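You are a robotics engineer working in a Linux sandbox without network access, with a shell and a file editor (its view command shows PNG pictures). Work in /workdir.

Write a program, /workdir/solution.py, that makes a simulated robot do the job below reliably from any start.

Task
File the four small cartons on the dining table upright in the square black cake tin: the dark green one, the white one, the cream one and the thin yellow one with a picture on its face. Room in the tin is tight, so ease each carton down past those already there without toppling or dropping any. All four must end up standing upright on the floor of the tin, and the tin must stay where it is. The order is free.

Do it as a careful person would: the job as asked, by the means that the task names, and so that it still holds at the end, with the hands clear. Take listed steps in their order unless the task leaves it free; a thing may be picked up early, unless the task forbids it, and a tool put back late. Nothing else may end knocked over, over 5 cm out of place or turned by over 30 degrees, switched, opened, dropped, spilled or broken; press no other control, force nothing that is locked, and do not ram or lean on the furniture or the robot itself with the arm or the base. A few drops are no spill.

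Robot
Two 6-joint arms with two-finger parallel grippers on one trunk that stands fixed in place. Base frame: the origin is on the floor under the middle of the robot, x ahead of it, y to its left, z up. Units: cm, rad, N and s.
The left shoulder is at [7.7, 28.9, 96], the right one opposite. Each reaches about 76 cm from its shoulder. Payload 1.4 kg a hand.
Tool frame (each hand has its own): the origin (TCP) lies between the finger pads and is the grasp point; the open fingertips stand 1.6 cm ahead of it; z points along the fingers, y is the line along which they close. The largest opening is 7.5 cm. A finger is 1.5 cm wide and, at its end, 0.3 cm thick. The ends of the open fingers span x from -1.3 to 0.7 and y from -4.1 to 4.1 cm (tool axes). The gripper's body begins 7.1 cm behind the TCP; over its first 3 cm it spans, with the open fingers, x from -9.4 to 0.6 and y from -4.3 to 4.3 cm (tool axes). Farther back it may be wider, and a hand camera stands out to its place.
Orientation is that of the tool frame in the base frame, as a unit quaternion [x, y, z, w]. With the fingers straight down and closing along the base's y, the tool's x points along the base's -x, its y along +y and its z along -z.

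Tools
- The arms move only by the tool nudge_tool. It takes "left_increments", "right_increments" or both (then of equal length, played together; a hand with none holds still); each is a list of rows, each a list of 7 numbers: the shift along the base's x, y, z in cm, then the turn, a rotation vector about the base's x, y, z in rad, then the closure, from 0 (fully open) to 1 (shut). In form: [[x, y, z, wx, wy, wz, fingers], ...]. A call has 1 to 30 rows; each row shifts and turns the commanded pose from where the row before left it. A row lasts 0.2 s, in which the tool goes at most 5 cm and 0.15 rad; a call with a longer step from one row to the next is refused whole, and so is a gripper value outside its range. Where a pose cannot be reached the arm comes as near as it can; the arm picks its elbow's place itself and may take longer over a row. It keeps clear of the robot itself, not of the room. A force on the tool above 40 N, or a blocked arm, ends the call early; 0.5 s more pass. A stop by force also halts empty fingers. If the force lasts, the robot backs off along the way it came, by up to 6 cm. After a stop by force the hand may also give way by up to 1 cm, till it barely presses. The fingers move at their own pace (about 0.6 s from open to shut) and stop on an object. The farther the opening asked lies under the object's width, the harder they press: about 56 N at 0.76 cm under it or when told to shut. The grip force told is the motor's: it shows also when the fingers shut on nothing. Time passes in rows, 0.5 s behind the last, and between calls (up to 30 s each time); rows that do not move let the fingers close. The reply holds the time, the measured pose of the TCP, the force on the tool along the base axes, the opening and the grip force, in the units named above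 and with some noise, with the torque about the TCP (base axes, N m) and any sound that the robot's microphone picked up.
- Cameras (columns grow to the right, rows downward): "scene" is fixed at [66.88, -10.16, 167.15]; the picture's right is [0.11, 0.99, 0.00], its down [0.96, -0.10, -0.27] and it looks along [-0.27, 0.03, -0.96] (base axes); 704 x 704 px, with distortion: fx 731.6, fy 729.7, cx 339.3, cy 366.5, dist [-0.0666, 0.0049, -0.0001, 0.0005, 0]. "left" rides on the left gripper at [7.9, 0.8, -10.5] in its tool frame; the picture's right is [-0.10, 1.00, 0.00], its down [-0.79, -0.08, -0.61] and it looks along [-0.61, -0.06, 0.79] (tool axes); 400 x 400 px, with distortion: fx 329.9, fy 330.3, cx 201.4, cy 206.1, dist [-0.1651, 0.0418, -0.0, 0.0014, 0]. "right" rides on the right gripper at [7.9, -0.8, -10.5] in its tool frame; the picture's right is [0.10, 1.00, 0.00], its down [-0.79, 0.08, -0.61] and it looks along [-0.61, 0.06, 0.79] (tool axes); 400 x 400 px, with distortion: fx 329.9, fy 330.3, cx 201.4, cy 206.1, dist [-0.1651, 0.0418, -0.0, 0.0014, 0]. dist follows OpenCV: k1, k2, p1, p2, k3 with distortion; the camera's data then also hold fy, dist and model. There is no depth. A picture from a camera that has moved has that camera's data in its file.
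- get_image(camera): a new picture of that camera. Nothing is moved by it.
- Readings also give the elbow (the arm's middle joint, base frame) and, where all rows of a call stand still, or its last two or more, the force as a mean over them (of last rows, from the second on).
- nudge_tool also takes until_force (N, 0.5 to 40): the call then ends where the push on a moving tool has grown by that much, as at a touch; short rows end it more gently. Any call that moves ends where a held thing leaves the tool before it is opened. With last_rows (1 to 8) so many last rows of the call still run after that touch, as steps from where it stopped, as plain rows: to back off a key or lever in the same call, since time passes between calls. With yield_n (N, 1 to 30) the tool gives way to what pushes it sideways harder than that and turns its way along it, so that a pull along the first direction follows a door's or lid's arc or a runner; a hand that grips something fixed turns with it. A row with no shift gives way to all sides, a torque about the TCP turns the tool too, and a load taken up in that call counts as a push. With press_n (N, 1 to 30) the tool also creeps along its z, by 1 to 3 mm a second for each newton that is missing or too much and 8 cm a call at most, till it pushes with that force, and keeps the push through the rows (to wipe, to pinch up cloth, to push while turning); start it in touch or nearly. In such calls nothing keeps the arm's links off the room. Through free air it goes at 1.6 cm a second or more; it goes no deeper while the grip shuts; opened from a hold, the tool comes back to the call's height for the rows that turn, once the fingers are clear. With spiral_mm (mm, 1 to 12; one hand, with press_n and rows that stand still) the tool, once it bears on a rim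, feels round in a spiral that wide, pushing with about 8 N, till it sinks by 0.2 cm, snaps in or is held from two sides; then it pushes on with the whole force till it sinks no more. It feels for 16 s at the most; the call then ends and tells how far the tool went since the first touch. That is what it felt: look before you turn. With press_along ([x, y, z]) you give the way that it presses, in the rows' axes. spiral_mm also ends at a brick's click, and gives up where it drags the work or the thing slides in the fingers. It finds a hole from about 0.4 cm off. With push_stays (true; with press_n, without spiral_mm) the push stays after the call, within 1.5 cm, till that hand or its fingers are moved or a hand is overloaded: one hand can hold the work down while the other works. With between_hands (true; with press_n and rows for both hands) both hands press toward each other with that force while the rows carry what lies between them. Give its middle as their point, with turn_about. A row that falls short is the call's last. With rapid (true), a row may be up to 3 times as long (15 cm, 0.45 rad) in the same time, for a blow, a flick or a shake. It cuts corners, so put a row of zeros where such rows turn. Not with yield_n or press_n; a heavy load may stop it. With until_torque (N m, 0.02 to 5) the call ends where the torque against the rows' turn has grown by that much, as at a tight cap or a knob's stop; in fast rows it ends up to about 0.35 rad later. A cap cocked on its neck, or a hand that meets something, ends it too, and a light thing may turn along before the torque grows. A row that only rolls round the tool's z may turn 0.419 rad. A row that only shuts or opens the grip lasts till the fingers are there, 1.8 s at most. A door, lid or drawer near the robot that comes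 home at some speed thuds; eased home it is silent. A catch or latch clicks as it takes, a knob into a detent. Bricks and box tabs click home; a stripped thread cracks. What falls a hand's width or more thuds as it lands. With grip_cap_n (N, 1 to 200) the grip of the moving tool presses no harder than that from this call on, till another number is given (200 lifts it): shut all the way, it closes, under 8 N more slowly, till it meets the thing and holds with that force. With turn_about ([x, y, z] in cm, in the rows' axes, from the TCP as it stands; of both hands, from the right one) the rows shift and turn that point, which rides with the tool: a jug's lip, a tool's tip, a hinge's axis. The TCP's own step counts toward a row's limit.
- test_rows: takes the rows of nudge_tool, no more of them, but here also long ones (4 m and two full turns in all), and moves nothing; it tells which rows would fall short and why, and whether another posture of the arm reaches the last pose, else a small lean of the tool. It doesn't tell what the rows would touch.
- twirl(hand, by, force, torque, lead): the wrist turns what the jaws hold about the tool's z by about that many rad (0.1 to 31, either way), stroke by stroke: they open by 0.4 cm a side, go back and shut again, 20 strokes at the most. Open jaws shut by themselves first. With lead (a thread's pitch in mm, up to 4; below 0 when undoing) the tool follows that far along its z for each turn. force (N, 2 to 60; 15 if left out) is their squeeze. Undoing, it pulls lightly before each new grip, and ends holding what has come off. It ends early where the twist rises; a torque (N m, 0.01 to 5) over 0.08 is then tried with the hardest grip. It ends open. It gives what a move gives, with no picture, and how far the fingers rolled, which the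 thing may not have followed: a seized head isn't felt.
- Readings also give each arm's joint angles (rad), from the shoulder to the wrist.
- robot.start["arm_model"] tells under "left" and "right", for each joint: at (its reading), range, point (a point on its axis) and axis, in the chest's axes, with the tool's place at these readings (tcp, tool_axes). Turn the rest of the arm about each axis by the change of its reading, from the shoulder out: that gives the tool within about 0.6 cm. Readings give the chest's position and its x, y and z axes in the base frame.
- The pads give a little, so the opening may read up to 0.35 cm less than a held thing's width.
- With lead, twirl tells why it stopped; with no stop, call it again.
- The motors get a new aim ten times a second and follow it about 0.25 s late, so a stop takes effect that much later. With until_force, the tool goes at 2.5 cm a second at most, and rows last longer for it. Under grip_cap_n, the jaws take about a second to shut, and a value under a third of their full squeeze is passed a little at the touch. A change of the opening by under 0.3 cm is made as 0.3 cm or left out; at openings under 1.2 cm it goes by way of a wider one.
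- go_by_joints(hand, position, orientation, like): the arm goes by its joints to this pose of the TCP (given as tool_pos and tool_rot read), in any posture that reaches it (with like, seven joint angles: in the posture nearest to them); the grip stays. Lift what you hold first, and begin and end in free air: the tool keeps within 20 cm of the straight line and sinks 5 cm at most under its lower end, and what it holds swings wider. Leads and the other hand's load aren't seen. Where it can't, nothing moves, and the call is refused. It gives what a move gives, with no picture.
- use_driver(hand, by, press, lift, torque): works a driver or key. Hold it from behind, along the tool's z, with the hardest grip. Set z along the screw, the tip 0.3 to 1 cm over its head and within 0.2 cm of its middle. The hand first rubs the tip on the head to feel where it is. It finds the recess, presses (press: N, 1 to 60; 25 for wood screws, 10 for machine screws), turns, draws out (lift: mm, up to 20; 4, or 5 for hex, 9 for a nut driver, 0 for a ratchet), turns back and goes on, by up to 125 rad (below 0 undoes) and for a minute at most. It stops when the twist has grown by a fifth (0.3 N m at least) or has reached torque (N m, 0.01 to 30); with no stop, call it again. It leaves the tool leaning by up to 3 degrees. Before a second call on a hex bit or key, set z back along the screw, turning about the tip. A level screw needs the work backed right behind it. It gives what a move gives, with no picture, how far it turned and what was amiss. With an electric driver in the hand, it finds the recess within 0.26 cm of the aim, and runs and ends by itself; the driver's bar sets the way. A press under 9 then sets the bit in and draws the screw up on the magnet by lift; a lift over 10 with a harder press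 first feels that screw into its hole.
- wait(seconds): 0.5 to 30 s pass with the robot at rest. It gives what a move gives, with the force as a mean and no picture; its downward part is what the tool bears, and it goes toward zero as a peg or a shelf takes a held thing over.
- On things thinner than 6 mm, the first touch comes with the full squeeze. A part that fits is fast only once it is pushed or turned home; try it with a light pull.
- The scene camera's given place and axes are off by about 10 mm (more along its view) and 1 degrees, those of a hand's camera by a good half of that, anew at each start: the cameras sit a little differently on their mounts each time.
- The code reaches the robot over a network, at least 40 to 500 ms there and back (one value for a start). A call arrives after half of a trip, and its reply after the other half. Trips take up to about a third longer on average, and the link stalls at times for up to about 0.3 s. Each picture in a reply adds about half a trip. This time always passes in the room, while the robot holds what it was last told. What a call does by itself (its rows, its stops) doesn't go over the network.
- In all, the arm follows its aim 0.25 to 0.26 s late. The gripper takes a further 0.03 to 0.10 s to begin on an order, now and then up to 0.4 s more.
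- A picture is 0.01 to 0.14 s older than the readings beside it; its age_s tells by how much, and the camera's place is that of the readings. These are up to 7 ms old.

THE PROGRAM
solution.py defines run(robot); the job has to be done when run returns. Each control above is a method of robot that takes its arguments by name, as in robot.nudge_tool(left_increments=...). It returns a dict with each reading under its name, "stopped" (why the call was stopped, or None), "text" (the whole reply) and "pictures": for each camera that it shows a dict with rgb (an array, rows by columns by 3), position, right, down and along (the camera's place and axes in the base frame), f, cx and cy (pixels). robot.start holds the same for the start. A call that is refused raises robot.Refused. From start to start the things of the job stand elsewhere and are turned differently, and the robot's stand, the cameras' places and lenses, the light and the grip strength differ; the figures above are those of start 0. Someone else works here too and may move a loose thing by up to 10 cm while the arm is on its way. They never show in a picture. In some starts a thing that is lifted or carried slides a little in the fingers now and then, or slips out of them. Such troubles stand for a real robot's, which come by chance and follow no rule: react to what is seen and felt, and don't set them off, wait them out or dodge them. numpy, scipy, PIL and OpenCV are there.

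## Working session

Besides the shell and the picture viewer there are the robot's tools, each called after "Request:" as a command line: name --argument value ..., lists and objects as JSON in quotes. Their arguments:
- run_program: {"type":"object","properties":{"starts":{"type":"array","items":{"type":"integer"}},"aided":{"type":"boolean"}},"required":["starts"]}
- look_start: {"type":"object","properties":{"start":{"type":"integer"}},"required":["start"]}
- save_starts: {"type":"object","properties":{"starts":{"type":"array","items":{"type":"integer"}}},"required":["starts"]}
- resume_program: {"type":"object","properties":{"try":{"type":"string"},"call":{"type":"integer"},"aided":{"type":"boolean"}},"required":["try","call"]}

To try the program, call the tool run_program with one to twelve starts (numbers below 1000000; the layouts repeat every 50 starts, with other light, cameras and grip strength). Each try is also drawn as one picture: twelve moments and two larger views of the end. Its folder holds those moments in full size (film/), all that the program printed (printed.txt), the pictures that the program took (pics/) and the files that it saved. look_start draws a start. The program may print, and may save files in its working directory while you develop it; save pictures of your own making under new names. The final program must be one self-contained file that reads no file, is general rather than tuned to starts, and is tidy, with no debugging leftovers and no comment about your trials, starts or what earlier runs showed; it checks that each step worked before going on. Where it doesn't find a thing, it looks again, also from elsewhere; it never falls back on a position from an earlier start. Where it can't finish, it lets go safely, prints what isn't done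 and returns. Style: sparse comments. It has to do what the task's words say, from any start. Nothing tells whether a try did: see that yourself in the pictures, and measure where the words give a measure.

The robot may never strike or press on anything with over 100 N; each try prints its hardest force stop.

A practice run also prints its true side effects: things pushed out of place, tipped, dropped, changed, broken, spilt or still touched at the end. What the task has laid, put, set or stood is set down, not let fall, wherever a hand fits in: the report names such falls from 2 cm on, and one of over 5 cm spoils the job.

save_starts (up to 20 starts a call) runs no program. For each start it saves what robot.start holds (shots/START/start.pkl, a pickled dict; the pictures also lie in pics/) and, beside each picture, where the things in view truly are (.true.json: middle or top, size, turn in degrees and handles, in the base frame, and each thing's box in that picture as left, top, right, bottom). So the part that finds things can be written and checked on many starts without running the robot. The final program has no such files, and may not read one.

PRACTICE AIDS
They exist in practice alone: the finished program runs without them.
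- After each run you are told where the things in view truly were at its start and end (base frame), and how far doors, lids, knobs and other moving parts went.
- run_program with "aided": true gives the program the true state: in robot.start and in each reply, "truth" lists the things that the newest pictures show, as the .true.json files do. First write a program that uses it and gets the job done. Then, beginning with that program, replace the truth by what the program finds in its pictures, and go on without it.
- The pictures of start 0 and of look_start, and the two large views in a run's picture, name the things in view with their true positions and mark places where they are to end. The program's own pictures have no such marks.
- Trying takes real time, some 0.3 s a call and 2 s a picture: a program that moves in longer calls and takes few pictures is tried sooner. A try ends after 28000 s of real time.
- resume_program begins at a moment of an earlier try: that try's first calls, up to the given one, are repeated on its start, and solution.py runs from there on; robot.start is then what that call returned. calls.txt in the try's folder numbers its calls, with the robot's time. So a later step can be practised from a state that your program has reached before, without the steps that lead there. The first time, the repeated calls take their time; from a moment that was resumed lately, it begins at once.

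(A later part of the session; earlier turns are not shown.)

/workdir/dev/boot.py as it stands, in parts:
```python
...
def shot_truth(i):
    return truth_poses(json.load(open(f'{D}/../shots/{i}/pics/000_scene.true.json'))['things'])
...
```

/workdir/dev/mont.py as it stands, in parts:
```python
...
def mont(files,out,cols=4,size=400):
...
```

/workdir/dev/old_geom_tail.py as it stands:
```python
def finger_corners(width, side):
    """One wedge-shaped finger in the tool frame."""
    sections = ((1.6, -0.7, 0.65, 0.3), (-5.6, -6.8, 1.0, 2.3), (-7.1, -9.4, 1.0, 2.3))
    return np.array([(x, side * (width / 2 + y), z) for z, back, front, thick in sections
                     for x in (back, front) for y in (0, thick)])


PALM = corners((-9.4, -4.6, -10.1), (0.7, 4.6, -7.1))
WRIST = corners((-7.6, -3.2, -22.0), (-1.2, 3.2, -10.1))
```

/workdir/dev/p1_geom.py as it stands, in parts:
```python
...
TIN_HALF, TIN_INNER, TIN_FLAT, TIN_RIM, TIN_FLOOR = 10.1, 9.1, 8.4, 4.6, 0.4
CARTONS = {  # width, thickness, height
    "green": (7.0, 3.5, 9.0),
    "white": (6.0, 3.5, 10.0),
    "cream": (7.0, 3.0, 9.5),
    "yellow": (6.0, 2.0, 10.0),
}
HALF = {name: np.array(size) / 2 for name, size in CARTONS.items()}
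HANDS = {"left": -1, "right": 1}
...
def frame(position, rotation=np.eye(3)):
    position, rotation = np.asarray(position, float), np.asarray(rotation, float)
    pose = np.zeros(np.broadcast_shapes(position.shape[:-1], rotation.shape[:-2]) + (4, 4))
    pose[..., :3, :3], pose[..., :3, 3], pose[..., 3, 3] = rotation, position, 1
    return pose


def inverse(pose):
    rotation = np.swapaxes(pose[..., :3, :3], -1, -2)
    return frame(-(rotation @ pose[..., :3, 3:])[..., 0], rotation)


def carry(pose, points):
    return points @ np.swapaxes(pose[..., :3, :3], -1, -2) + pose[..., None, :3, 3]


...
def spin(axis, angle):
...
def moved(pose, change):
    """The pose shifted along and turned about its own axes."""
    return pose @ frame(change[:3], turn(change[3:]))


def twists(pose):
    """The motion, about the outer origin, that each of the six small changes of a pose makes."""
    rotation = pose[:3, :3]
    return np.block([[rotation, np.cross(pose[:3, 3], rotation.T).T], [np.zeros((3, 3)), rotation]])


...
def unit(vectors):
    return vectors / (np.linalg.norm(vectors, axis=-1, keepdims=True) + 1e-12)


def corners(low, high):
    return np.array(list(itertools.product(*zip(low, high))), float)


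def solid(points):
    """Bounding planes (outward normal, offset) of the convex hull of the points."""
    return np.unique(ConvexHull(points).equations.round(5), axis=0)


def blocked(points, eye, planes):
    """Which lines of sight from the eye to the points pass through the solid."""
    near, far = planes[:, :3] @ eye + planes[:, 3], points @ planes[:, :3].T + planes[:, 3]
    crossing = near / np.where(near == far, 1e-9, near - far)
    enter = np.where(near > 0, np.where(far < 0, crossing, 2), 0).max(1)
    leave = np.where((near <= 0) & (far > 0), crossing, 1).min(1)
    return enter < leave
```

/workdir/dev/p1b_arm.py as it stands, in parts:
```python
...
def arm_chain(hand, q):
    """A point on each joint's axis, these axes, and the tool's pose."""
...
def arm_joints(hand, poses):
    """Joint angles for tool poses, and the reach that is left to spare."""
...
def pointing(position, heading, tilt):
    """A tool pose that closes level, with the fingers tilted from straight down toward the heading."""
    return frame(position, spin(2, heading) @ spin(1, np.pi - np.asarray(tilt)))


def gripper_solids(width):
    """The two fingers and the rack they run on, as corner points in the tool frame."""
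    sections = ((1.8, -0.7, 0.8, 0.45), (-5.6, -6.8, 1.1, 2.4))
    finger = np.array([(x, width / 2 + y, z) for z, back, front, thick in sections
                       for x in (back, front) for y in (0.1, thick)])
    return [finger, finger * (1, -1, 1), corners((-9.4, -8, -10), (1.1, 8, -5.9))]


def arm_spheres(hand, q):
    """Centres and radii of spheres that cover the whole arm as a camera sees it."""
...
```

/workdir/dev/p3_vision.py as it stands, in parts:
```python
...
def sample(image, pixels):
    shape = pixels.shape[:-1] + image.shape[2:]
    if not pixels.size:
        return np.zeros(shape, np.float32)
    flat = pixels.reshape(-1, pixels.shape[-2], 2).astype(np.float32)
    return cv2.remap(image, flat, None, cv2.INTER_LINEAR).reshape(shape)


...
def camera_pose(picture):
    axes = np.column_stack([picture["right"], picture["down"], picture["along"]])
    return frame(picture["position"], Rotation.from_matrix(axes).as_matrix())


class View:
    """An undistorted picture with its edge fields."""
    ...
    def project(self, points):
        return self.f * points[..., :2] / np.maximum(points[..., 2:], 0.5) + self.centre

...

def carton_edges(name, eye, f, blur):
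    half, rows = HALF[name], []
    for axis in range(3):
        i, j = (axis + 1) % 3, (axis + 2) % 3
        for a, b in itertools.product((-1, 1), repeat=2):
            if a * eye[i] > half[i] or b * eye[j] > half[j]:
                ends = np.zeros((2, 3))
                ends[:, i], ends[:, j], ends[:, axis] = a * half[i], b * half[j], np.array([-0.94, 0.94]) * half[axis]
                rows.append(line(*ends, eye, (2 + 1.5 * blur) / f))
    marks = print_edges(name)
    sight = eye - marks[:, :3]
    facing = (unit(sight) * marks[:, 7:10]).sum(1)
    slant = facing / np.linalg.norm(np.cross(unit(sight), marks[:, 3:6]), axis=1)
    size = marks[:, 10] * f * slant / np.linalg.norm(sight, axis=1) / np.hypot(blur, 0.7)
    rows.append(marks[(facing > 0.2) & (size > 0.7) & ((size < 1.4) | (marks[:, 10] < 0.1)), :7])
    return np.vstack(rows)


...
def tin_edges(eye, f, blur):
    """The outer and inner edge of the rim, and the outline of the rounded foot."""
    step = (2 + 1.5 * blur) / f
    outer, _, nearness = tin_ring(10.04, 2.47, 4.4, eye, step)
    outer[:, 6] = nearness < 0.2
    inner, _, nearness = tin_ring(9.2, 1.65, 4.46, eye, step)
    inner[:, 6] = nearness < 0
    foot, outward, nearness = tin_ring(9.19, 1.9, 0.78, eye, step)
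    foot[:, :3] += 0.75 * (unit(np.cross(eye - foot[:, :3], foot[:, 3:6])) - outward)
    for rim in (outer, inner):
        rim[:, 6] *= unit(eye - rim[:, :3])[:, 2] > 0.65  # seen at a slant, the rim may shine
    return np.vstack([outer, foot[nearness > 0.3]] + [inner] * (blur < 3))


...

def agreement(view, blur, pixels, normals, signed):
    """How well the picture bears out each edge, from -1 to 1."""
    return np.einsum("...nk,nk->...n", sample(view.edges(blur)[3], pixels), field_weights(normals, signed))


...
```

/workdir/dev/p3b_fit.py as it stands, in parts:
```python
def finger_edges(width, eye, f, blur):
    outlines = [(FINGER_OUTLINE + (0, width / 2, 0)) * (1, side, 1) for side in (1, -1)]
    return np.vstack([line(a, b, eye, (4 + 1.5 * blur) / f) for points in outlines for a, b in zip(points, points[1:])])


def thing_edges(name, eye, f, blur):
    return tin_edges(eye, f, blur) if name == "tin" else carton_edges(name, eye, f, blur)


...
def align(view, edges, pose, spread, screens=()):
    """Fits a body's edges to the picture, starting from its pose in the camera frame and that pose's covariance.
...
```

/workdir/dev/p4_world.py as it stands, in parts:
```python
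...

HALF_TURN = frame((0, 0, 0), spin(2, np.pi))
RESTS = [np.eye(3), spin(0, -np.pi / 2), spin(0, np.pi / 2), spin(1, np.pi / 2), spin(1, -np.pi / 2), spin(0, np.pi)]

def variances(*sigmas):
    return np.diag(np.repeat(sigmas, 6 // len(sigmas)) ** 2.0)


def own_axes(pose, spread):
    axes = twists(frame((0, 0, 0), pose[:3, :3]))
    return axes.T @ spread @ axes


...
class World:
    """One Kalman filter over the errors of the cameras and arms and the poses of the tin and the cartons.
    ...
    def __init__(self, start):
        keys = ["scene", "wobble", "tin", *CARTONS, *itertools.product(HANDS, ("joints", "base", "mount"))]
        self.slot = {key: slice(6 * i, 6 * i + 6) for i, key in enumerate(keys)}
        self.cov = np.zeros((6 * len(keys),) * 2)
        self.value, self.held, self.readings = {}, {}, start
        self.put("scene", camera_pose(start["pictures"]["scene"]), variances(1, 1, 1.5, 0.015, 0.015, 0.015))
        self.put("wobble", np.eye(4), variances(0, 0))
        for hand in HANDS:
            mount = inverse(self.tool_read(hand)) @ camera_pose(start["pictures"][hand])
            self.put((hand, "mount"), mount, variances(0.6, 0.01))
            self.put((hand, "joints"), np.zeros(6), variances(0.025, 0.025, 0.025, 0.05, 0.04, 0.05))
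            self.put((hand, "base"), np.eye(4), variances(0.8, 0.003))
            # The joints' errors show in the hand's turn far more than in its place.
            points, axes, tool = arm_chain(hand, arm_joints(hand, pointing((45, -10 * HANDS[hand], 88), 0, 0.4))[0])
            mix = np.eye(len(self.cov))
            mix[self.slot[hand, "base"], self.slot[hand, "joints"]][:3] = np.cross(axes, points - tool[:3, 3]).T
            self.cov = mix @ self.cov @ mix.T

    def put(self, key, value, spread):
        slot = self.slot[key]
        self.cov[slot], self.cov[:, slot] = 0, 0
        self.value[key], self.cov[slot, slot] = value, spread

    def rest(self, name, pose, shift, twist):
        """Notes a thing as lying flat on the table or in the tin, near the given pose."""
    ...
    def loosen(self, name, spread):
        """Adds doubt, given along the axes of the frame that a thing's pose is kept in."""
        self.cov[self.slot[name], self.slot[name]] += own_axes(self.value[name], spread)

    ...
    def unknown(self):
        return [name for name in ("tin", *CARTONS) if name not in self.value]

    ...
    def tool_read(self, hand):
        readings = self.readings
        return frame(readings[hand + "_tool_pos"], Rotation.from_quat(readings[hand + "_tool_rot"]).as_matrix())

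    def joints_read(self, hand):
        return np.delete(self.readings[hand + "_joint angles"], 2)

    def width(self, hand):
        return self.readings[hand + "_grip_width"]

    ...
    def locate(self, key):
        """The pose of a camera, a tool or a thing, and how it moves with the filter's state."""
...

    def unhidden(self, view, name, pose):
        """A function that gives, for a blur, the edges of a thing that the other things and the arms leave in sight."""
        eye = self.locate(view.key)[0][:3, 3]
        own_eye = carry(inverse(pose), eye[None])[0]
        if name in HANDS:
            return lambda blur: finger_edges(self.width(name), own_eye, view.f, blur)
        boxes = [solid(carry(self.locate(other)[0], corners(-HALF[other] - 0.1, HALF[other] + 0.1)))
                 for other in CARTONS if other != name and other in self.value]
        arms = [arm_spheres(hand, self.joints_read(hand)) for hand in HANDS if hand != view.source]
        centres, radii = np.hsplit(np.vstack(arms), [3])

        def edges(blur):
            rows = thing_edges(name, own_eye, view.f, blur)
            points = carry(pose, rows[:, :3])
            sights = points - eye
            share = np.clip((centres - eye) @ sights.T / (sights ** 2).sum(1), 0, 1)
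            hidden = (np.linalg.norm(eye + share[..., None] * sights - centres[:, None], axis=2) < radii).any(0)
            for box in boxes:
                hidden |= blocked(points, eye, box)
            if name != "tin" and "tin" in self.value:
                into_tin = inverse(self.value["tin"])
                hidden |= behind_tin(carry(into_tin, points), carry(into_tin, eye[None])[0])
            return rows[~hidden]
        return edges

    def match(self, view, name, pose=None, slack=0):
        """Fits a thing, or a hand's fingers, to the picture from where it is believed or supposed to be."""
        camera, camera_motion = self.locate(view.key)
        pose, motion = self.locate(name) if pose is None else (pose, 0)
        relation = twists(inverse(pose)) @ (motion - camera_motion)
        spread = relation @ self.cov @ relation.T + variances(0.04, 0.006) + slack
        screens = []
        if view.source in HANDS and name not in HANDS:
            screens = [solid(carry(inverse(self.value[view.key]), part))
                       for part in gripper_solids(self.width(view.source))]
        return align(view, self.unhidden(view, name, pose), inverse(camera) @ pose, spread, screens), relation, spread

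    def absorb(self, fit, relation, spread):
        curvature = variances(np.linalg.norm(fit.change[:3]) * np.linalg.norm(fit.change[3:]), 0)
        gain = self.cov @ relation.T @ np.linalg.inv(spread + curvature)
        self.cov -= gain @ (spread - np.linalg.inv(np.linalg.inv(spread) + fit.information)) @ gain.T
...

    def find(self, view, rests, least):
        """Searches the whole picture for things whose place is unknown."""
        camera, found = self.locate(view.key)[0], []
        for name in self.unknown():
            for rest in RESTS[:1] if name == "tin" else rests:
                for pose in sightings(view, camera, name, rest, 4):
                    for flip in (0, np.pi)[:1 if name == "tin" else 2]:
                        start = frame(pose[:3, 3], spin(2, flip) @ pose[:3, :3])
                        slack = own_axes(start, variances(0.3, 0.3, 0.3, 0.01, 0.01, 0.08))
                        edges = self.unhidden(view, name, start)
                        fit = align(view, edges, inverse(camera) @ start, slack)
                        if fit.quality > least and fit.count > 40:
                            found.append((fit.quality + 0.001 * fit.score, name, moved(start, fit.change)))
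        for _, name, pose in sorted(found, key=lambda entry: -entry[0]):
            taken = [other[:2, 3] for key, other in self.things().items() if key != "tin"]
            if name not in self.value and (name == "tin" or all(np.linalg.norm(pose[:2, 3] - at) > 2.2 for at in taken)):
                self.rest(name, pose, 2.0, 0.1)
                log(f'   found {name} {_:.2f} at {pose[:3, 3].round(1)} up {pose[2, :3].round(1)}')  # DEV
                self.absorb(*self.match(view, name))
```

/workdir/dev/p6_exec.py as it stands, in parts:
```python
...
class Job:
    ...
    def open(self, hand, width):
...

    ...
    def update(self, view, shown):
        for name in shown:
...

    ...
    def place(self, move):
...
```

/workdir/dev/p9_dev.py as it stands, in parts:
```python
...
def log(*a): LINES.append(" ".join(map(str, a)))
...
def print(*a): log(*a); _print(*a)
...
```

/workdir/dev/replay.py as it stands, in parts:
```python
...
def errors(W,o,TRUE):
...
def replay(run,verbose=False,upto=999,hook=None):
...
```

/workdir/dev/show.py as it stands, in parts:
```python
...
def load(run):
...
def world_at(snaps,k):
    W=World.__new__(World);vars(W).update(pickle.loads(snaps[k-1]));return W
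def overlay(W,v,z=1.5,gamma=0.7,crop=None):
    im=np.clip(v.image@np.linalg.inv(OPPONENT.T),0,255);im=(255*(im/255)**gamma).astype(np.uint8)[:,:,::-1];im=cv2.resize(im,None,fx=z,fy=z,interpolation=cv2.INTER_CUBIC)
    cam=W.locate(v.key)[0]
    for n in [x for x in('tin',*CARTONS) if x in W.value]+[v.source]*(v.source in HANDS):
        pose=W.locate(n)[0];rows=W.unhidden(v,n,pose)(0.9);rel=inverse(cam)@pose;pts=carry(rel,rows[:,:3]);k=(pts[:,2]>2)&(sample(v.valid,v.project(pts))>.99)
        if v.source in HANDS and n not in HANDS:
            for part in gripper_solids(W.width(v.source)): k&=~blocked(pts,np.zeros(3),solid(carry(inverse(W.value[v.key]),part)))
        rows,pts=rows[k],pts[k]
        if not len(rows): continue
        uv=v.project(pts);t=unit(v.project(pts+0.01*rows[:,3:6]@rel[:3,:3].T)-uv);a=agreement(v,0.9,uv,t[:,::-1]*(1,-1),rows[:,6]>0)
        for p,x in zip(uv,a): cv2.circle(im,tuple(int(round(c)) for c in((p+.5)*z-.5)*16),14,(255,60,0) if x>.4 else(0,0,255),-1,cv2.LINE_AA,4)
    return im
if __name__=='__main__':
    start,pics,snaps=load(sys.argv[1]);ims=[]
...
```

```bash
cd /workdir/dev; python3 - <<'E'
import re
s=open('p3_vision.py').read()
a=s.index("    for rim in (outer, inner):");b=s.index("def agreement")
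s=s[:a]+'''    rim = np.vstack([outer] + [inner] * (blur < 3))
    steepness = unit(eye - rim[:, :3])[:, 2]
    rim[:, 6] *= steepness > 0.65  # seen at a slant, the rim may shine
    return np.vstack([rim[steepness > 0.22], foot[(nearness > 0.3) & (np.linalg.norm(eye - foot[:, :3], axis=1) > 9)]])


'''+s[b:]
open('p3_vision.py','w').write(s)

s=open('p4_world.py').read()
s=s.replace('''HALF_TURN = frame((0, 0, 0), spin(2, np.pi))
''','''TIN_WALLS = corners((TIN_INNER, -TIN_HALF, 0), (TIN_HALF, TIN_HALF, TIN_RIM + 0.1)) @ spin(2, np.arange(4) * np.pi / 2)
''')
a=s.index("        self.value, self.held, self.readings");b=s.index("    def put(")
s=s[:a]+'''        self.value, self.held, self.reversed, self.readings = {}, {}, set(), start
        self.put("scene", camera_pose(start["pictures"]["scene"]), variances(1, 1, 1.5, 0.015, 0.015, 0.015))
        self.put("wobble", np.eye(4), variances(0, 0))
        for hand in HANDS:
            mount = inverse(self.tool_read(hand)) @ camera_pose(start["pictures"][hand])
            self.put((hand, "mount"), mount, variances(0.6, 0.01))
            self.distrust(hand)

    def distrust(self, hand):
        """Drops all that has been learnt about an arm's errors."""
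        self.put((hand, "joints"), np.zeros(6), variances(0.025, 0.025, 0.025, 0.05, 0.04, 0.05))
        self.put((hand, "base"), np.eye(4), variances(0.8, 0.003))
        # The joints' errors show in the hand's turn far more than in its place.
        points, axes, tool = arm_chain(hand, arm_joints(hand, pointing((45, -10 * HANDS[hand], 88), 0, 0.4))[0])
        mix = np.eye(len(self.cov))
        mix[self.slot[hand, "base"], self.slot[hand, "joints"]][:3] = np.cross(axes, points - tool[:3, 3]).T
        self.cov = mix @ self.cov @ mix.T

'''+s[b:]
a=s.index("    def unhidden(");b=s.index("    def find(")
s=s[:a]+'''    def unhidden(self, view, name, pose):
        """A function that gives, for a blur, the edges of a thing that the other things and the arms leave in sight."""
        eye = self.locate(view.key)[0][:3, 3]
        own_eye = carry(inverse(pose), eye[None])[0]
        if name in HANDS:
            return lambda blur: finger_edges(self.width(name), own_eye, view.f, blur)
        screens = [solid(carry(self.locate(other)[0], corners(-HALF[other] - 0.1, HALF[other] + 0.1)))
                   for other in CARTONS if other != name and other in self.value]
        if name != "tin" and "tin" in self.value:
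            screens += [solid(wall) for wall in carry(self.value["tin"], TIN_WALLS)]
        arms = [arm_spheres(hand, self.joints_read(hand)) for hand in HANDS if hand != view.source]
        centres, radii = np.hsplit(np.vstack(arms), [3])
        facing = np.array([-1, -1, 1]) if name in self.reversed else np.ones(3)

        def edges(blur):
            rows = thing_edges(name, own_eye * facing, view.f, blur) * np.r_[facing, facing, 1]
            points = carry(pose, rows[:, :3])
            sights = points - eye
            share = np.clip((centres - eye) @ sights.T / (sights ** 2).sum(1), 0, 1)
            hidden = (np.linalg.norm(eye + share[..., None] * sights - centres[:, None], axis=2) < radii).any(0)
            for screen in screens:
                hidden |= blocked(points, eye, screen)
            return rows[~hidden]
        return edges

    def match(self, view, name, pose=None, slack=0, company=()):
        """Fits a thing, or a hand's fingers, to the picture from where it is believed or supposed to be.

        The things in its company are fitted along with it, as one body.
        """
        camera, camera_motion = self.locate(view.key)
        pose, motion = self.locate(name) if pose is None else (pose, 0)
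        relation = twists(inverse(pose)) @ (motion - camera_motion)
        spread = relation @ self.cov @ relation.T + variances(0.04, 0.006) + slack
        screens = []
        if view.source in HANDS and name not in HANDS:
            screens = [solid(carry(inverse(self.value[view.key]), part))
                       for part in gripper_solids(self.width(view.source))]
        parts = [(inverse(pose) @ at, self.unhidden(view, key, at))
                 for key, at in [(name, pose)] + [(other, self.value[other]) for other in company]]

        def edges(blur):
            return np.vstack([carry_edges(at, part(blur)) for at, part in parts])
        return align(view, edges, inverse(camera) @ pose, spread, screens), relation, spread

    def absorb(self, fit, relation, spread, noise=0):
        curvature = variances(np.linalg.norm(fit.change[:3]) * np.linalg.norm(fit.change[3:]), 0)
        gain = self.cov @ relation.T @ np.linalg.inv(spread + curvature)
        remaining = np.linalg.inv(np.linalg.inv(spread) + np.linalg.solve(np.eye(6) + np.dot(fit.information, noise),
                                                                        fit.information))
        self.cov -= gain @ (spread - remaining) @ gain.T
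        self.cov = (self.cov + self.cov.T) / 2
        change = gain @ fit.change
        for key, value in self.value.items():
            step = change[self.slot[key]]
            self.value[key] = value + step if value.ndim == 1 else moved(value, step)

    def follow(self, view, name, learn=True):
        """Tells whether a thing shows at its place, or None where too little of it could, and learns from it."""
        match = self.match(view, name)
        if match[0].count < 25:
            return None
        if name in CARTONS and match[0].quality < 0.75:
            self.reversed ^= {name}
            other = self.match(view, name)
            if other[0].quality > 0.6 and other[0].score > match[0].score + 6:
                log(f"   flip {name} q {match[0].quality:.2f} -> {other[0].quality:.2f}")  # DEV
                match = other
            else:
                self.reversed ^= {name}
        if name in self.held or view.source == "scene" and match[0].quality < 0.78 and match[0].count > 65:
            slack = own_axes(self.value[name], variances(1.2, 0.03, 1.2, 0.005, 0.2, 0.01) if name in self.held else
                             variances(1.0, 1.0, 0.02, 0.002, 0.002, 0.2))
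            fit = self.match(view, name, slack=slack)[0]
            if fit.quality > max(0.62, match[0].quality + 0.07) and fit.score > match[0].score + 8:
                log(f"   loose {name} {fit.change.round(2)} q {match[0].quality:.2f} -> {fit.quality:.2f}")  # DEV
                self.put(name, moved(self.value[name], fit.change), slack)
                match = self.match(view, name)
        self.notes[name] = match[0]  # DEV
        if match[0].quality > 0.5 and learn:
            self.absorb(*match)
        return bool(match[0].quality > 0.5)

    def digest(self, view):
        """Learns from a picture; tells for each thing whether it showed where it should."""
        self.put("wobble", np.eye(4), variances(0.05, 0.002))
        self.notes = {}  # DEV
        camera, things, shown, learn = inverse(self.locate(view.key)[0]), self.things(), {}, True

        def detail(name):
            points = carry(camera @ things[name], self.unhidden(view, name, things[name])(2.5)[:, :3])
            return (sample(view.valid, view.project(points)) * (points[:, 2] > 2)).sum() / (3 if name == "tin" else 1)

        names = sorted(things, key=detail, reverse=True)
        if view.source in HANDS:
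            slot = self.slot[view.source, "joints"]
            self.cov[slot, slot] += variances(0.001, 0.002)
            held = [name for name, hand in self.held.items() if hand == view.source]
            if held:
                self.loosen(held[0], variances(0.04, 0.005, 0.04, 0.001, 0.012, 0.001))
                shown[held[0]] = self.follow(view, held[0])
            else:
                match = self.match(view, view.source)
                self.notes["fingers"] = match[0]  # DEV
                if match[0].quality > 0.7:
                    self.absorb(*match)
            if names:
                match = self.match(view, names[0], slack=variances(0.1, 0.005), company=names[1:])
                learn = match[0].quality > 0.42 and match[0].count > 50
                self.notes["all"] = match[0]  # DEV
                if learn:
                    self.absorb(*match, variances(0.15, 0.01))
        return shown | {name: self.follow(view, name, learn) for name in names}

'''+s[b:]
open('p4_world.py','w').write(s)

s=open('p3_vision.py').read()
s=s.replace('''def carton_edges(''','''def carry_edges(pose, rows):
    return np.column_stack([carry(pose, rows[:, :3]), rows[:, 3:6] @ pose[:3, :3].T, rows[:, 6]])


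def carton_edges(''')
open('p3_vision.py','w').write(s)
E
export OMP_NUM_THREADS=1 OPENBLAS_NUM_THREADS=1; time python3 replay.py 007_start{51,53,58,66,73,61} | grep -v -E "found"
```

```text
007_start51 held xy rms 0.24 max 0.43@11 z 0.14 yaw 1 | free xy rms 0.17 max 0.41@13 z 0.07 yaw 1 missed 
007_start53 held xy rms 0.14 max 0.22@18 z 0.21 yaw 1 | free xy rms 0.11 max 0.18@1 z 0.07 yaw 1 missed 
007_start58 held xy rms 0.49 max 0.74@24 z 0.16 yaw 1 | free xy rms 0.48 max 0.86@27 z 0.05 yaw 1 missed 6c 7c 8c 16t 17t 25t 25y 26w 27t
007_start66 held xy rms 0.19 max 0.33@25 z 0.09 yaw 1 | free xy rms 0.13 max 0.25@1 z 0.05 yaw 2 missed 
007_start73 held xy rms 0.39 max 0.77@8 z 0.71 yaw 0 | free xy rms 0.16 max 0.36@24 z 0.06 yaw 1 missed 
007_start61 held - | free xy rms 0.65 max 3.96@33 z 0.05 yaw 2 missed 33y
   loose yellow [-0.42 -0.01  0.29  0.    0.04  0.  ] q 0.71 -> 0.83
   loose white [-0.42 -0.05  0.16 -0.    0.03 -0.01] q 0.78 -> 0.93
   loose tin [-0.36 -0.04  0.07  0.   -0.01 -0.  ] q 0.53 -> 0.63
   loose white [ 0.54 -0.34  0.   -0.   -0.   -0.01] q 0.40 -> 0.86
   loose tin [-0.01 -0.87  0.   -0.   -0.   -0.01] q 0.59 -> 0.72
real	0m35.000s
user	1m5.540s
sys	0m0.732s
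```

```bash
cd /workdir/dev; export OMP_NUM_THREADS=1 OPENBLAS_NUM_THREADS=1; python3 replay.py 007_start58 | cut -c1-220; python3 show.py 007_start58 1 2 3 4 | cut -c1-300
```

```text
007_start58 held xy rms 0.49 max 0.74@24 z 0.16 yaw 1 | free xy rms 0.48 max 0.86@27 z 0.05 yaw 1 missed 6c 7c 8c 16t 17t 25t 25y 26w 27t
   found yellow 0.97 at [38.5 16.6 81. ] up [-0.  0.  1.]
   found green 0.91 at [48.7 -8.5 80.4] up [-0. -0.  1.]
   found cream 0.91 at [ 68.9 -19.4  80.6] up [ 0. -0.  1.]
   found tin 0.84 at [66.4  8.5 75.5] up [ 0. -0.  1.]
   found white 0.81 at [46.9  2.9 81. ] up [-0.  0.  1.]
1 scene  | g[ 0.4  0.6 -0.  -0. ] w[ 0.5  0.6 -0.  -0.6] c[0.5 0.6 0.  0. ] y[ 0.4  0.7 -0.  -0.4]
2 left f78/124(0.0,0) a77/693(2.0,3) w86/213(0.1,0) t79/292(0.5,1) y87/143(0.2,0) | g[ 0.4  0.5 -0.  -0.1] w[ 0.3  0.4 -0.  -1.2] c[ 0.4  0.5  0.  -0. ] y[ 0.4  0.6 -0.  -0.5]
3 left f81/124(0.0,0) a71/714(0.3,1) y74/173(0.1,0) w72/80(0.1,0) t65/280(0.2,0) g91/83(0.1,0) c65/93(0.1,0) | g[ 0.3  0.5 -0.  -0.1] w[ 0.4  0.5 -0.  -1.1] c[ 0.4  0.5  0.  -0.2] y[ 0.4  0.6 -0.  -0.6]
4 left f87/128(0.0,0) a75/438(0.5,0) w75/168(0.1,0) y87/108(0.1,0) c87/50(0.1,0) t65/102(0.0,0) | g[ 0.3  0.5 -0.  -0.2] w[ 0.4  0.5 -0.  -1. ] c[ 0.3  0.5  0.  -0.4] y[ 0.4  0.6 -0.  -0.5]
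5 left f85/128(0.0,0) a81/431(0.5,0) w78/178(0.2,0) y86/183(0.1,0) t89/37(0.0,0) | g[ 0.3  0.5 -0.  -0.2] w[ 0.4  0.5 -0.  -1. ] c[ 0.3  0.5  0.  -0.4] y[ 0.4  0.7 -0.  -0.6]
6 left y86/186(0.1,0) a78/201(0.9,1) t80/175(0.1,0) c13/33(0.0,0)! | g[ 0.4  0.5 -0.  -0. ] w[ 0.4  0.4 -0.  -0.8] c[ 0.4  0.5  0.  -0.2] y[ 0.4  0.  -0.2 -0.8]
7 left y89/184(0.0,0) a50/58(0.1,0) c22/43(0.0,0)! | g[ 0.4  0.5 -0.  -0. ] w[ 0.4  0.4 -0.  -0.8] c[ 0.4  0.5  0.  -0.1] y[ 0.5  0.   0.1 -0.6]
8 left f64/129(0.0,0) a81/219(0.2,1) y90/136(0.2,0) c4/35(0.1,0)! t92/54(0.2,0) | g[ 0.4  0.5  0.  -0. ] w[ 0.4  0.4 -0.  -0.8] c[ 0.4  0.5  0.  -0.1]
9 right f81/131(0.0,0) a78/1050(0.3,2) w80/238(0.0,0) g88/287(0.1,0) y81/236(0.1,0) t90/212(0.2,1) c58/74(0.2,0) | g[ 0.3  0.4 -0.  -0.4] w[ 0.4  0.3 -0.  -0.8] c[ 0.4  0.3  0.  -0. ]
10 right f81/131(0.0,0) a80/880(0.2,1) w86/204(0.0,0) g84/198(0.1,0) y90/213(0.2,0) t87/263(0.2,1) | g[ 0.3  0.3 -0.  -0.2] w[ 0.3  0.3 -0.  -0.8] c[ 0.4  0.3  0.  -0. ]
11 right f73/133(0.0,0) a80/562(0.5,0) y89/209(0.0,0) g70/124(0.2,0) w76/91(0.1,0) c83/56(0.1,0) t89/82(0.0,0) | g[ 0.3  0.3 -0.  -0.2] w[ 0.3  0.3 -0.  -0.8] c[ 0.4  0.3  0.  -0.2]
12 right f76/133(0.0,0) a72/356(0.1,0) g84/172(0.0,0) w54/113(0.0,0) c61/39(0.1,0) | g[ 0.3  0.3 -0.  -0.3] w[ 0.3  0.3 -0.  -0.8] c[ 0.4  0.3  0.  -0.3]
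13 right g70/173(0.1,0) a90/244(0.5,0) y91/152(0.1,0) t87/84(0.0,0) | g[ 0.3  0.3 -0.   0.3] w[ 0.3  0.3 -0.  -0.8] c[ 0.4  0.2  0.  -0.4]
14 right g66/129(0.0,0) a63/245(0.1,0) y82/88(0.0,0) t57/158(0.0,0) | g[ 0.2  0.4 -0.1  0.1] w[ 0.3  0.3 -0.  -0.8] c[ 0.4  0.2  0.  -0.4]
15 right f68/133(0.0,0) a78/345(0.2,0) y81/161(0.1,0) g80/111(0.1,0) t88/71(0.0,0) | w[ 0.3  0.3 -0.  -0.8] c[ 0.4  0.2  0.  -0.4]
16 left f60/127(0.0,0) a60/413(0.4,1) w75/127(0.1,0) c64/116(0.2,0) g67/110(0.1,0) t22/65(0.0,0)! | w[ 0.3  0.3 -0.  -0.8] c[ 0.3  0.2  0.  -0.4]
17 left f60/127(0.0,0) a75/276(0.2,0) w83/192(0.1,0) g68/45(0.1,0) t40/27(0.0,0)! | g[ 0.2  0.3 -0.   0.3] w[ 0.3  0.3 -0.  -0.7] c[ 0.3  0.2  0.  -0.4]
18 left w80/192(0.1,1) a75/257(0.5,0) c72/108(0.1,0) g80/86(0.0,0) y81/44(0.2,0) | w[ 0.4  0.1 -0.1 -0.5] c[ 0.3  0.2  0.  -0.6]
19 left w89/130(0.1,1) a74/589(0.2,0) y77/121(0.1,1) g77/192(0.1,0) t71/219(0.0,0) c85/60(0.2,0) | w[ 0.3  0.1 -0.1 -1. ] c[ 0.3  0.2  0.  -0.6]
20 left f66/127(0.0,0) a75/801(0.3,1) y79/157(0.1,0) g79/224(0.1,0) w93/141(0.4,1) c74/81(0.1,0) t79/196(0.2,1) | w[ 0.5 -0.1 -0.  -0.2]
21 right f88/131(0.0,0) a59/216(0.4,1) c59/214(0.2,1) | w[ 0.5 -0.1 -0.  -0.2]
22 right f83/131(0.0,0) a81/202(0.1,0) c81/203(0.1,0) | w[ 0.5 -0.1 -0.  -0.2]
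23 right f63/130(0.0,0) a77/250(0.2,0) c77/251(0.1,0) | w[ 0.5 -0.1 -0.  -0.2]
24 right c77/264(0.2,1) a0/0(0.0,0) | w[ 0.5 -0.1 -0.  -0.2] c[ 0.3  0.7  0.1 -0.5]
25 right c79/215(0.0,0) a51/536(0.4,1) g64/301(0.1,0) t47/190(0.1,1)! y50/32(0.1,0)! | w[ 0.5 -0.1 -0.  -0.2] c[ 0.3  0.4  0.1 -0.3]
26 right f58/130(0.0,0) a61/594(0.0,0) g60/308(0.0,0) c68/165(0.0,0) y56/36(0.1,0) w48/33(0.1,0)! t85/62(0.1,0) | w[ 0.5 -0.1 -0.  -0.2] c[ 0.1  0.3  0.  -0.3]
   loose tin [-0.36 -0.04  0.07  0.   -0.01 -0.  ] q 0.53 -> 0.63
   loose white [ 0.54 -0.34  0.   -0.   -0.   -0.01] q 0.40 -> 0.86
   found tin 0.80 at [66.7  7.6 76.3] up [0. 0. 1.]
27 scene c79/173(0.1,0) g82/137(0.1,0) t49/354(0.3,0)! w87/131(0.0,0) y81/197(0.2,0) | g[ 0.4  0.5 -0.   0.1] w[ 0.5  0.7 -0.  -0.4] c[ 0.4  0.7  0.  -0. ] y[ 0.4  0.5  0.  -0.3]
1 scene {} {}Traceback (most recent call last):
  File "/workdir/dev/show.py", line 25, in <module>
    sh=W.digest(v);print(k,cam,{n:(round(float(f.quality),2),f.count,f.change.round(2).tolist()) for n,f in W.notes.items() if f.count},sh)
  File "/workdir/dev/p4_world.py", line 226, in digest
    names = sorted(things, key=detail, reverse=True)
  File "/workdir/dev/p4_world.py", line 223, in detail
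    points = carry(camera @ things[name], self.unhidden(view, name, things[name])(2.5)[:, :3])
                                          ~~~~~~~~~~~~~^^^^^^^^^^^^^^^^^^^^^^^^^^
  File "/workdir/dev/p4_world.py", line 145, in unhidden
    facing = np.array([-1, -1, 1]) if name in self.reversed else np.ones(3)
                                              ^^^^^^^^^^^^^
AttributeError: 'World' object has no attribute 'reversed'
```

```bash
cd /workdir/dev; export OMP_NUM_THREADS=1 OPENBLAS_NUM_THREADS=1; python3 - <<'E'
s=open('show.py').read()
s=s.replace("vars(W).update(pickle.loads(snaps[k-1]));return W","W.reversed=set();vars(W).update(pickle.loads(snaps[k-1]));return W")
a=s.index("if __name__")
s=s[:a]+'''def zoomed(W,v,raw=False,on='tin',z=3,half=125):
    c=v.project(carry(inverse(W.locate(v.key)[0]),W.locate(on)[0][None,:3,3]))[0]
    im=overlay(W,v,z,dots=not raw);x,y=np.maximum(((c-half)*z).astype(int),0);return np.ascontiguousarray(im[y:y+2*half*z,x:x+2*half*z])
if __name__=='__main__':
    import replay
    ims=[];run=sys.argv[1];start,pics,snaps=load(run)
    for a in sys.argv[2:]:
        if '/' in a: run=a.rstrip('/');start,pics,snaps=load(run);continue
        k=int(a.rstrip('brzn'));cam,o=pics[k-1];v=View(o['pictures'][cam],cam);W=world_at(snaps,k)
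        if 'n' in a: W=replay.replay(run,upto=k)[0]
        elif 'b' not in a:
            sh=W.digest(v);print(k,cam,{n:(round(float(f.quality),2),f.count) for n,f in W.notes.items() if f.count},[n for n in sh if sh[n] is False])
            if cam=='scene': W.find(v,RESTS[:1],0.68)
        ims.append(zoomed(W,v,'r' in a) if 'z' in a else overlay(W,v,dots='r' not in a));cv2.putText(ims[-1],a,(5,22),0,.8,(0,255,255),2)
    n=len(ims);mont.mont(ims,D+'/../view/a.png',min(n,2 if n in(2,4) else 3),648 if n in(1,2,4) else 480)
'''
s=s.replace("def overlay(W,v,z=1.5,gamma=0.7,crop=None):","def overlay(W,v,z=1.5,gamma=0.7,dots=True):").replace("    cam=W.locate(v.key)[0]\n","    cam=W.locate(v.key)[0]\n    if not dots: return im\n")
open('show.py','w').write(s)
E
python3 show.py 007_start58 1zr 1z 27zr 27zn | cut -c1-300 | grep -v found
```

```text
1 scene {} []
1 scene {} []
   loose white [ 0.51 -0.07 -0.    0.   -0.   -0.  ] q 0.46 -> 0.85
27 scene {'green': (0.89, 135), 'cream': (0.8, 166), 'tin': (0.63, 364), 'white': (0.86, 132), 'yellow': (0.89, 199)} []
   loose tin [-0.36 -0.04  0.07  0.   -0.01 -0.  ] q 0.53 -> 0.63
   loose white [ 0.54 -0.34  0.   -0.   -0.   -0.01] q 0.40 -> 0.86
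```

View /workdir/view/a.png

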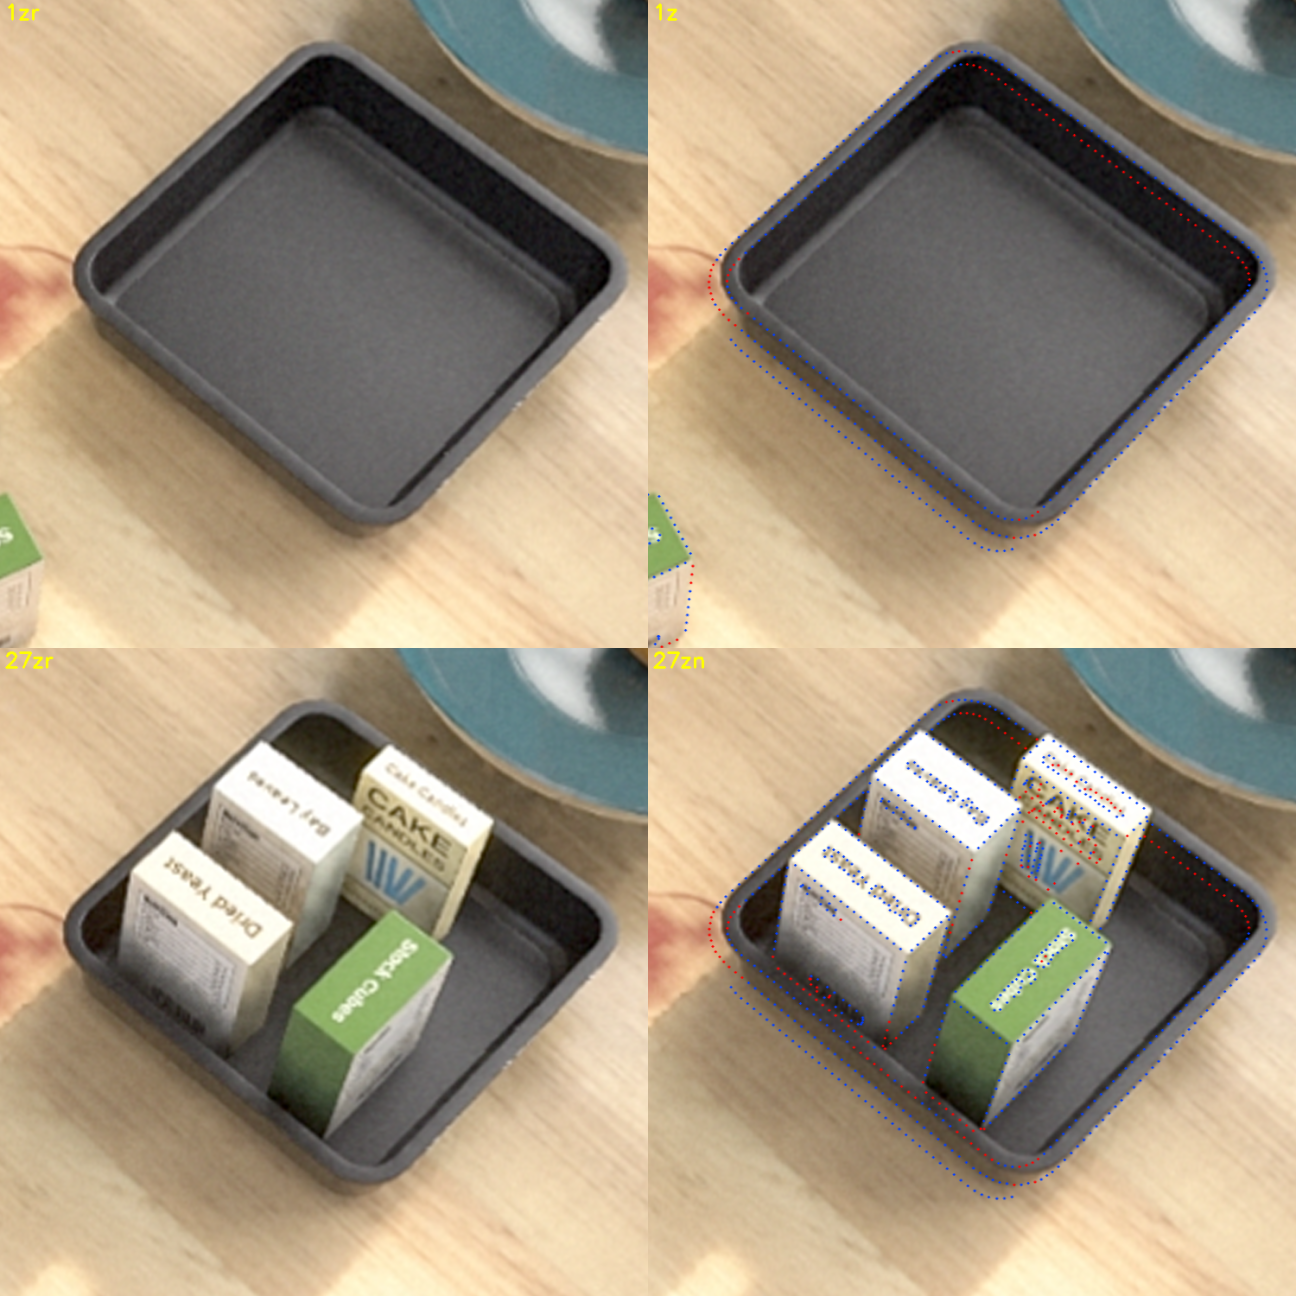

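Request:
save_starts --starts '[100,101,102,103,104,105,106,107,108,109,110,111,112,113,114,115,116,117,118,119]'

```text
shots/100: start.pkl, pics/000_scene.true.json, pics/000_right.true.json, pics/000_left.true.json
shots/101: start.pkl, pics/000_scene.true.json, pics/000_right.true.json, pics/000_left.true.json
shots/102: start.pkl, pics/000_scene.true.json, pics/000_right.true.json, pics/000_left.true.json
shots/103: start.pkl, pics/000_scene.true.json, pics/000_right.true.json, pics/000_left.true.json
shots/104: start.pkl, pics/000_scene.true.json, pics/000_right.true.json, pics/000_left.true.json
shots/105: start.pkl, pics/000_scene.true.json, pics/000_right.true.json, pics/000_left.true.json
shots/106: start.pkl, pics/000_scene.true.json, pics/000_right.true.json, pics/000_left.true.json
shots/107: start.pkl, pics/000_scene.true.json, pics/000_right.true.json, pics/000_left.true.json
shots/108: start.pkl, pics/000_scene.true.json, pics/000_right.true.json, pics/000_left.true.json
shots/109: start.pkl, pics/000_scene.true.json, pics/000_right.true.json, pics/000_left.true.json
shots/110: start.pkl, pics/000_scene.true.json, pics/000_right.true.json, pics/000_left.true.json
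shots/111: start.pkl, pics/000_scene.true.json, pics/000_right.true.json, pics/000_left.true.json
shots/112: start.pkl, pics/000_scene.true.json, pics/000_right.true.json, pics/000_left.true.json
shots/113: start.pkl, pics/000_scene.true.json, pics/000_right.true.json, pics/000_left.true.json
shots/114: start.pkl, pics/000_scene.true.json, pics/000_right.true.json, pics/000_left.true.json
shots/115: start.pkl, pics/000_scene.true.json, pics/000_right.true.json, pics/000_left.true.json
shots/116: start.pkl, pics/000_scene.true.json, pics/000_right.true.json, pics/000_left.true.json
shots/117: start.pkl, pics/000_scene.true.json, pics/000_right.true.json, pics/000_left.true.json
shots/118: start.pkl, pics/000_scene.true.json, pics/000_right.true.json, pics/000_left.true.json
shots/119: start.pkl, pics/000_scene.true.json, pics/000_right.true.json, pics/000_left.true.json
```

Request:
save_starts --starts '[120,121,122,123,124,125,126,127,128,129,130,131,132,133,134,135,136,137,138,139]'

```text
shots/120: start.pkl, pics/000_scene.true.json, pics/000_right.true.json, pics/000_left.true.json
shots/121: start.pkl, pics/000_scene.true.json, pics/000_right.true.json, pics/000_left.true.json
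shots/122: start.pkl, pics/000_scene.true.json, pics/000_right.true.json, pics/000_left.true.json
shots/123: start.pkl, pics/000_scene.true.json, pics/000_right.true.json, pics/000_left.true.json
shots/124: start.pkl, pics/000_scene.true.json, pics/000_right.true.json, pics/000_left.true.json
shots/125: start.pkl, pics/000_scene.true.json, pics/000_right.true.json, pics/000_left.true.json
shots/126: start.pkl, pics/000_scene.true.json, pics/000_right.true.json, pics/000_left.true.json
shots/127: start.pkl, pics/000_scene.true.json, pics/000_right.true.json, pics/000_left.true.json
shots/128: start.pkl, pics/000_scene.true.json, pics/000_right.true.json, pics/000_left.true.json
shots/129: start.pkl, pics/000_scene.true.json, pics/000_right.true.json, pics/000_left.true.json
shots/130: start.pkl, pics/000_scene.true.json, pics/000_right.true.json, pics/000_left.true.json
shots/131: start.pkl, pics/000_scene.true.json, pics/000_right.true.json, pics/000_left.true.json
shots/132: start.pkl, pics/000_scene.true.json, pics/000_right.true.json, pics/000_left.true.json
shots/133: start.pkl, pics/000_scene.true.json, pics/000_right.true.json, pics/000_left.true.json
shots/134: start.pkl, pics/000_scene.true.json, pics/000_right.true.json, pics/000_left.true.json
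shots/135: start.pkl, pics/000_scene.true.json, pics/000_right.true.json, pics/000_left.true.json
shots/136: start.pkl, pics/000_scene.true.json, pics/000_right.true.json, pics/000_left.true.json
shots/137: start.pkl, pics/000_scene.true.json, pics/000_right.true.json, pics/000_left.true.json
shots/138: start.pkl, pics/000_scene.true.json, pics/000_right.true.json, pics/000_left.true.json
shots/139: start.pkl, pics/000_scene.true.json, pics/000_right.true.json, pics/000_left.true.json
```

```bash
cd /workdir/dev; export OMP_NUM_THREADS=1 OPENBLAS_NUM_THREADS=1; cat > t_find.py <<'E'
import boot
from boot import *
import sys,multiprocessing as mp
boot.log=lambda *a:None
def one(i):
    s=pickle.load(open(f'{D}/../shots/{i}/start.pkl','rb'));P=shot_truth(i);W=World(s);v=View(s['pictures']['scene'])
    W.find(v,RESTS[:1],LEAST[0]);W.digest(v);Q={n:f.quality for n,f in W.notes.items()}
    names=[n for n in CARTONS if n in W.value and n in P and np.linalg.norm(W.value[n][:2,3]-P[n][:2,3])<4]
    wrong=[n for n in W.things() if n not in P or np.linalg.norm(W.value[n][:2,3]-P[n][:2,3])>4]
    flips=[n for n in names if (W.value[n][:2,0]@P[n][:2,0]<0)!=(n in W.reversed)]
    c=lambda M:M[0,3]+1j*M[1,3]
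    a=np.array([c(W.value[n]) for n in names]);b=np.array([c(P[n]) for n in names])
    k=((a-a.mean()).conj()@(b-b.mean())+20)/((abs(a-a.mean())**2).sum()+20)
    res={n:abs((c(W.value[n])-a.mean())*k+b.mean()-c(P[n])) for n in W.things() if n in P}
    return i,Q,res,wrong,flips,[n for n in W.unknown() if n in P]
if __name__=='__main__':
    LEAST=[float(sys.argv[1])]
    with mp.Pool(2) as p: R=p.map(one,[*range(40),*range(100,140)])
    for n in ['tin',*CARTONS]:
        print(n,'q',np.percentile([r[1][n] for r in R if n in r[1]],[0,5,25,50,90]),'err',np.percentile([r[2][n] for r in R if n in r[2]],[50,90,95,100]))
    print('tin bad',[(r[0],round(r[2]['tin'],2),round(float(r[1]['tin']),2)) for r in R if r[2].get('tin',0)>.4])
    print('wrong',[(r[0],r[3]) for r in R if r[3]]);print('flips',[(r[0],r[4]) for r in R if r[4]]);print('unknown',' '.join(f"{r[0]}{''.join(n[0] for n in r[5])}" for r in R if r[5]))
E
time python3 t_find.py 0.6
```

```text
tin q [0.67 0.71 0.79 0.84 0.94] err [0.07 0.21 0.73 0.98]
green q [0.68 0.82 0.86 0.89 0.94] err [0.03 0.06 0.07 0.14]
white q [0.69 0.8  0.85 0.88 0.94] err [0.03 0.06 0.07 0.53]
cream q [0.67 0.76 0.82 0.85 0.89] err [0.02 0.04 0.05 0.32]
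yellow q [0.57 0.76 0.8  0.83 0.9 ] err [0.02 0.05 0.06 0.34]
tin bad [(1, np.float64(0.98), 0.91), (8, np.float64(0.58), 0.72), (21, np.float64(0.83), 0.77), (38, np.float64(0.78), 0.69), (103, np.float64(0.78), 0.67), (126, np.float64(0.73), 0.8), (138, np.float64(0.53), 0.75)]
wrong []
flips [(26, ['green']), (34, ['yellow'])]
unknown 4y 6y 12c 19w 22y 23y 100gy 101y 123y 127y 128y 132g 134y
real	3m29.772s
user	6m48.371s
sys	0m4.237s
```

```bash
cd /workdir/dev; export OMP_NUM_THREADS=1 OPENBLAS_NUM_THREADS=1; cat > mk_cache.py <<'E'
import boot
from boot import *
import multiprocessing as mp
boot.log=lambda *a:None
def one(i):
    s=pickle.load(open(f'{D}/../shots/{i}/start.pkl','rb'));P=shot_truth(i);W=World(s);v=View(s['pictures']['scene'])
    for n in P: W.rest(n,P[n],.02,.01)
    names=[n for n in CARTONS if n in P]
    for _ in range(3):
        m=W.match(v,names[0],company=names[1:]);W.absorb(*m,variances(.1,.003))
    for n in names: W.follow(v,n) if hasattr(W,'notes') else None
    W.notes={}
    for n in names: W.follow(v,n)
    m=W.match(v,'tin');W.absorb(*m)
    return i,(W.value,W.cov,float(m[0].quality),m[0].change)
with mp.Pool(2) as p: R=dict(p.map(one,[*range(40),*range(100,140)]))
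pickle.dump(R,open('cache.pkl','wb'))
print(' '.join(f"{i}:{r[2]*100:.0f}/{np.linalg.norm(r[3][:2]):.1f}" for i,r in R.items()))
E
python3 mk_cache.py; cat > /tmp/b.py <<'E'
import sys;sys.path.insert(0,'/workdir/dev')
from show import *
R=pickle.load(open('/workdir/dev/cache.pkl','rb'));ims=[]
for i in map(int,sys.argv[1:]):
    s=pickle.load(open(f'{D}/../shots/{i}/start.pkl','rb'));W=World(s);W.value,W.cov=R[i][:2];v=View(s['pictures']['scene'])
    ims.append(zoomed(W,v));cv2.putText(ims[-1],str(i),(5,22),0,.8,(0,255,255),2)
mont.mont(ims,D+'/../view/a.png',3,520)
E
python3 /tmp/b.py 1 8 21 38 103 126
```

```text
0:92/0.1 1:90/0.1 2:88/0.1 3:87/0.0 4:72/0.1 5:87/0.0 6:72/0.0 7:91/0.0 8:70/0.1 9:71/0.0 10:92/0.1 11:85/0.1 12:83/0.1 13:80/0.0 14:78/0.0 15:93/0.0 16:90/0.0 17:88/0.1 18:75/0.0 19:78/0.0 20:94/0.0 21:77/0.0 22:87/0.0 23:88/0.0 24:71/0.0 25:71/0.1 26:79/0.1 27:74/0.0 28:79/0.0 29:86/0.0 30:88/0.1 31:88/0.0 32:90/0.0 33:81/0.1 34:88/0.0 35:83/0.0 36:88/0.0 37:87/0.0 38:74/0.0 39:81/0.1 100:94/0.0 101:89/0.1 102:82/0.1 103:73/0.1 104:78/0.1 105:87/0.0 106:91/0.1 107:86/0.0 108:71/0.1 109:71/0.1 110:87/0.0 111:81/0.1 112:92/0.1 113:94/0.0 114:95/0.1 115:80/0.1 116:82/0.0 117:86/0.1 118:81/0.0 119:82/0.1 120:95/0.0 121:78/0.0 122:89/0.0 123:88/0.1 124:79/0.0 125:80/0.1 126:87/0.0 127:92/0.0 128:79/0.1 129:92/0.0 130:93/0.1 131:77/0.1 132:90/0.0 133:83/0.0 134:82/0.0 135:78/0.0 136:81/0.0 137:84/0.0 138:74/0.0 139:82/0.0
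```

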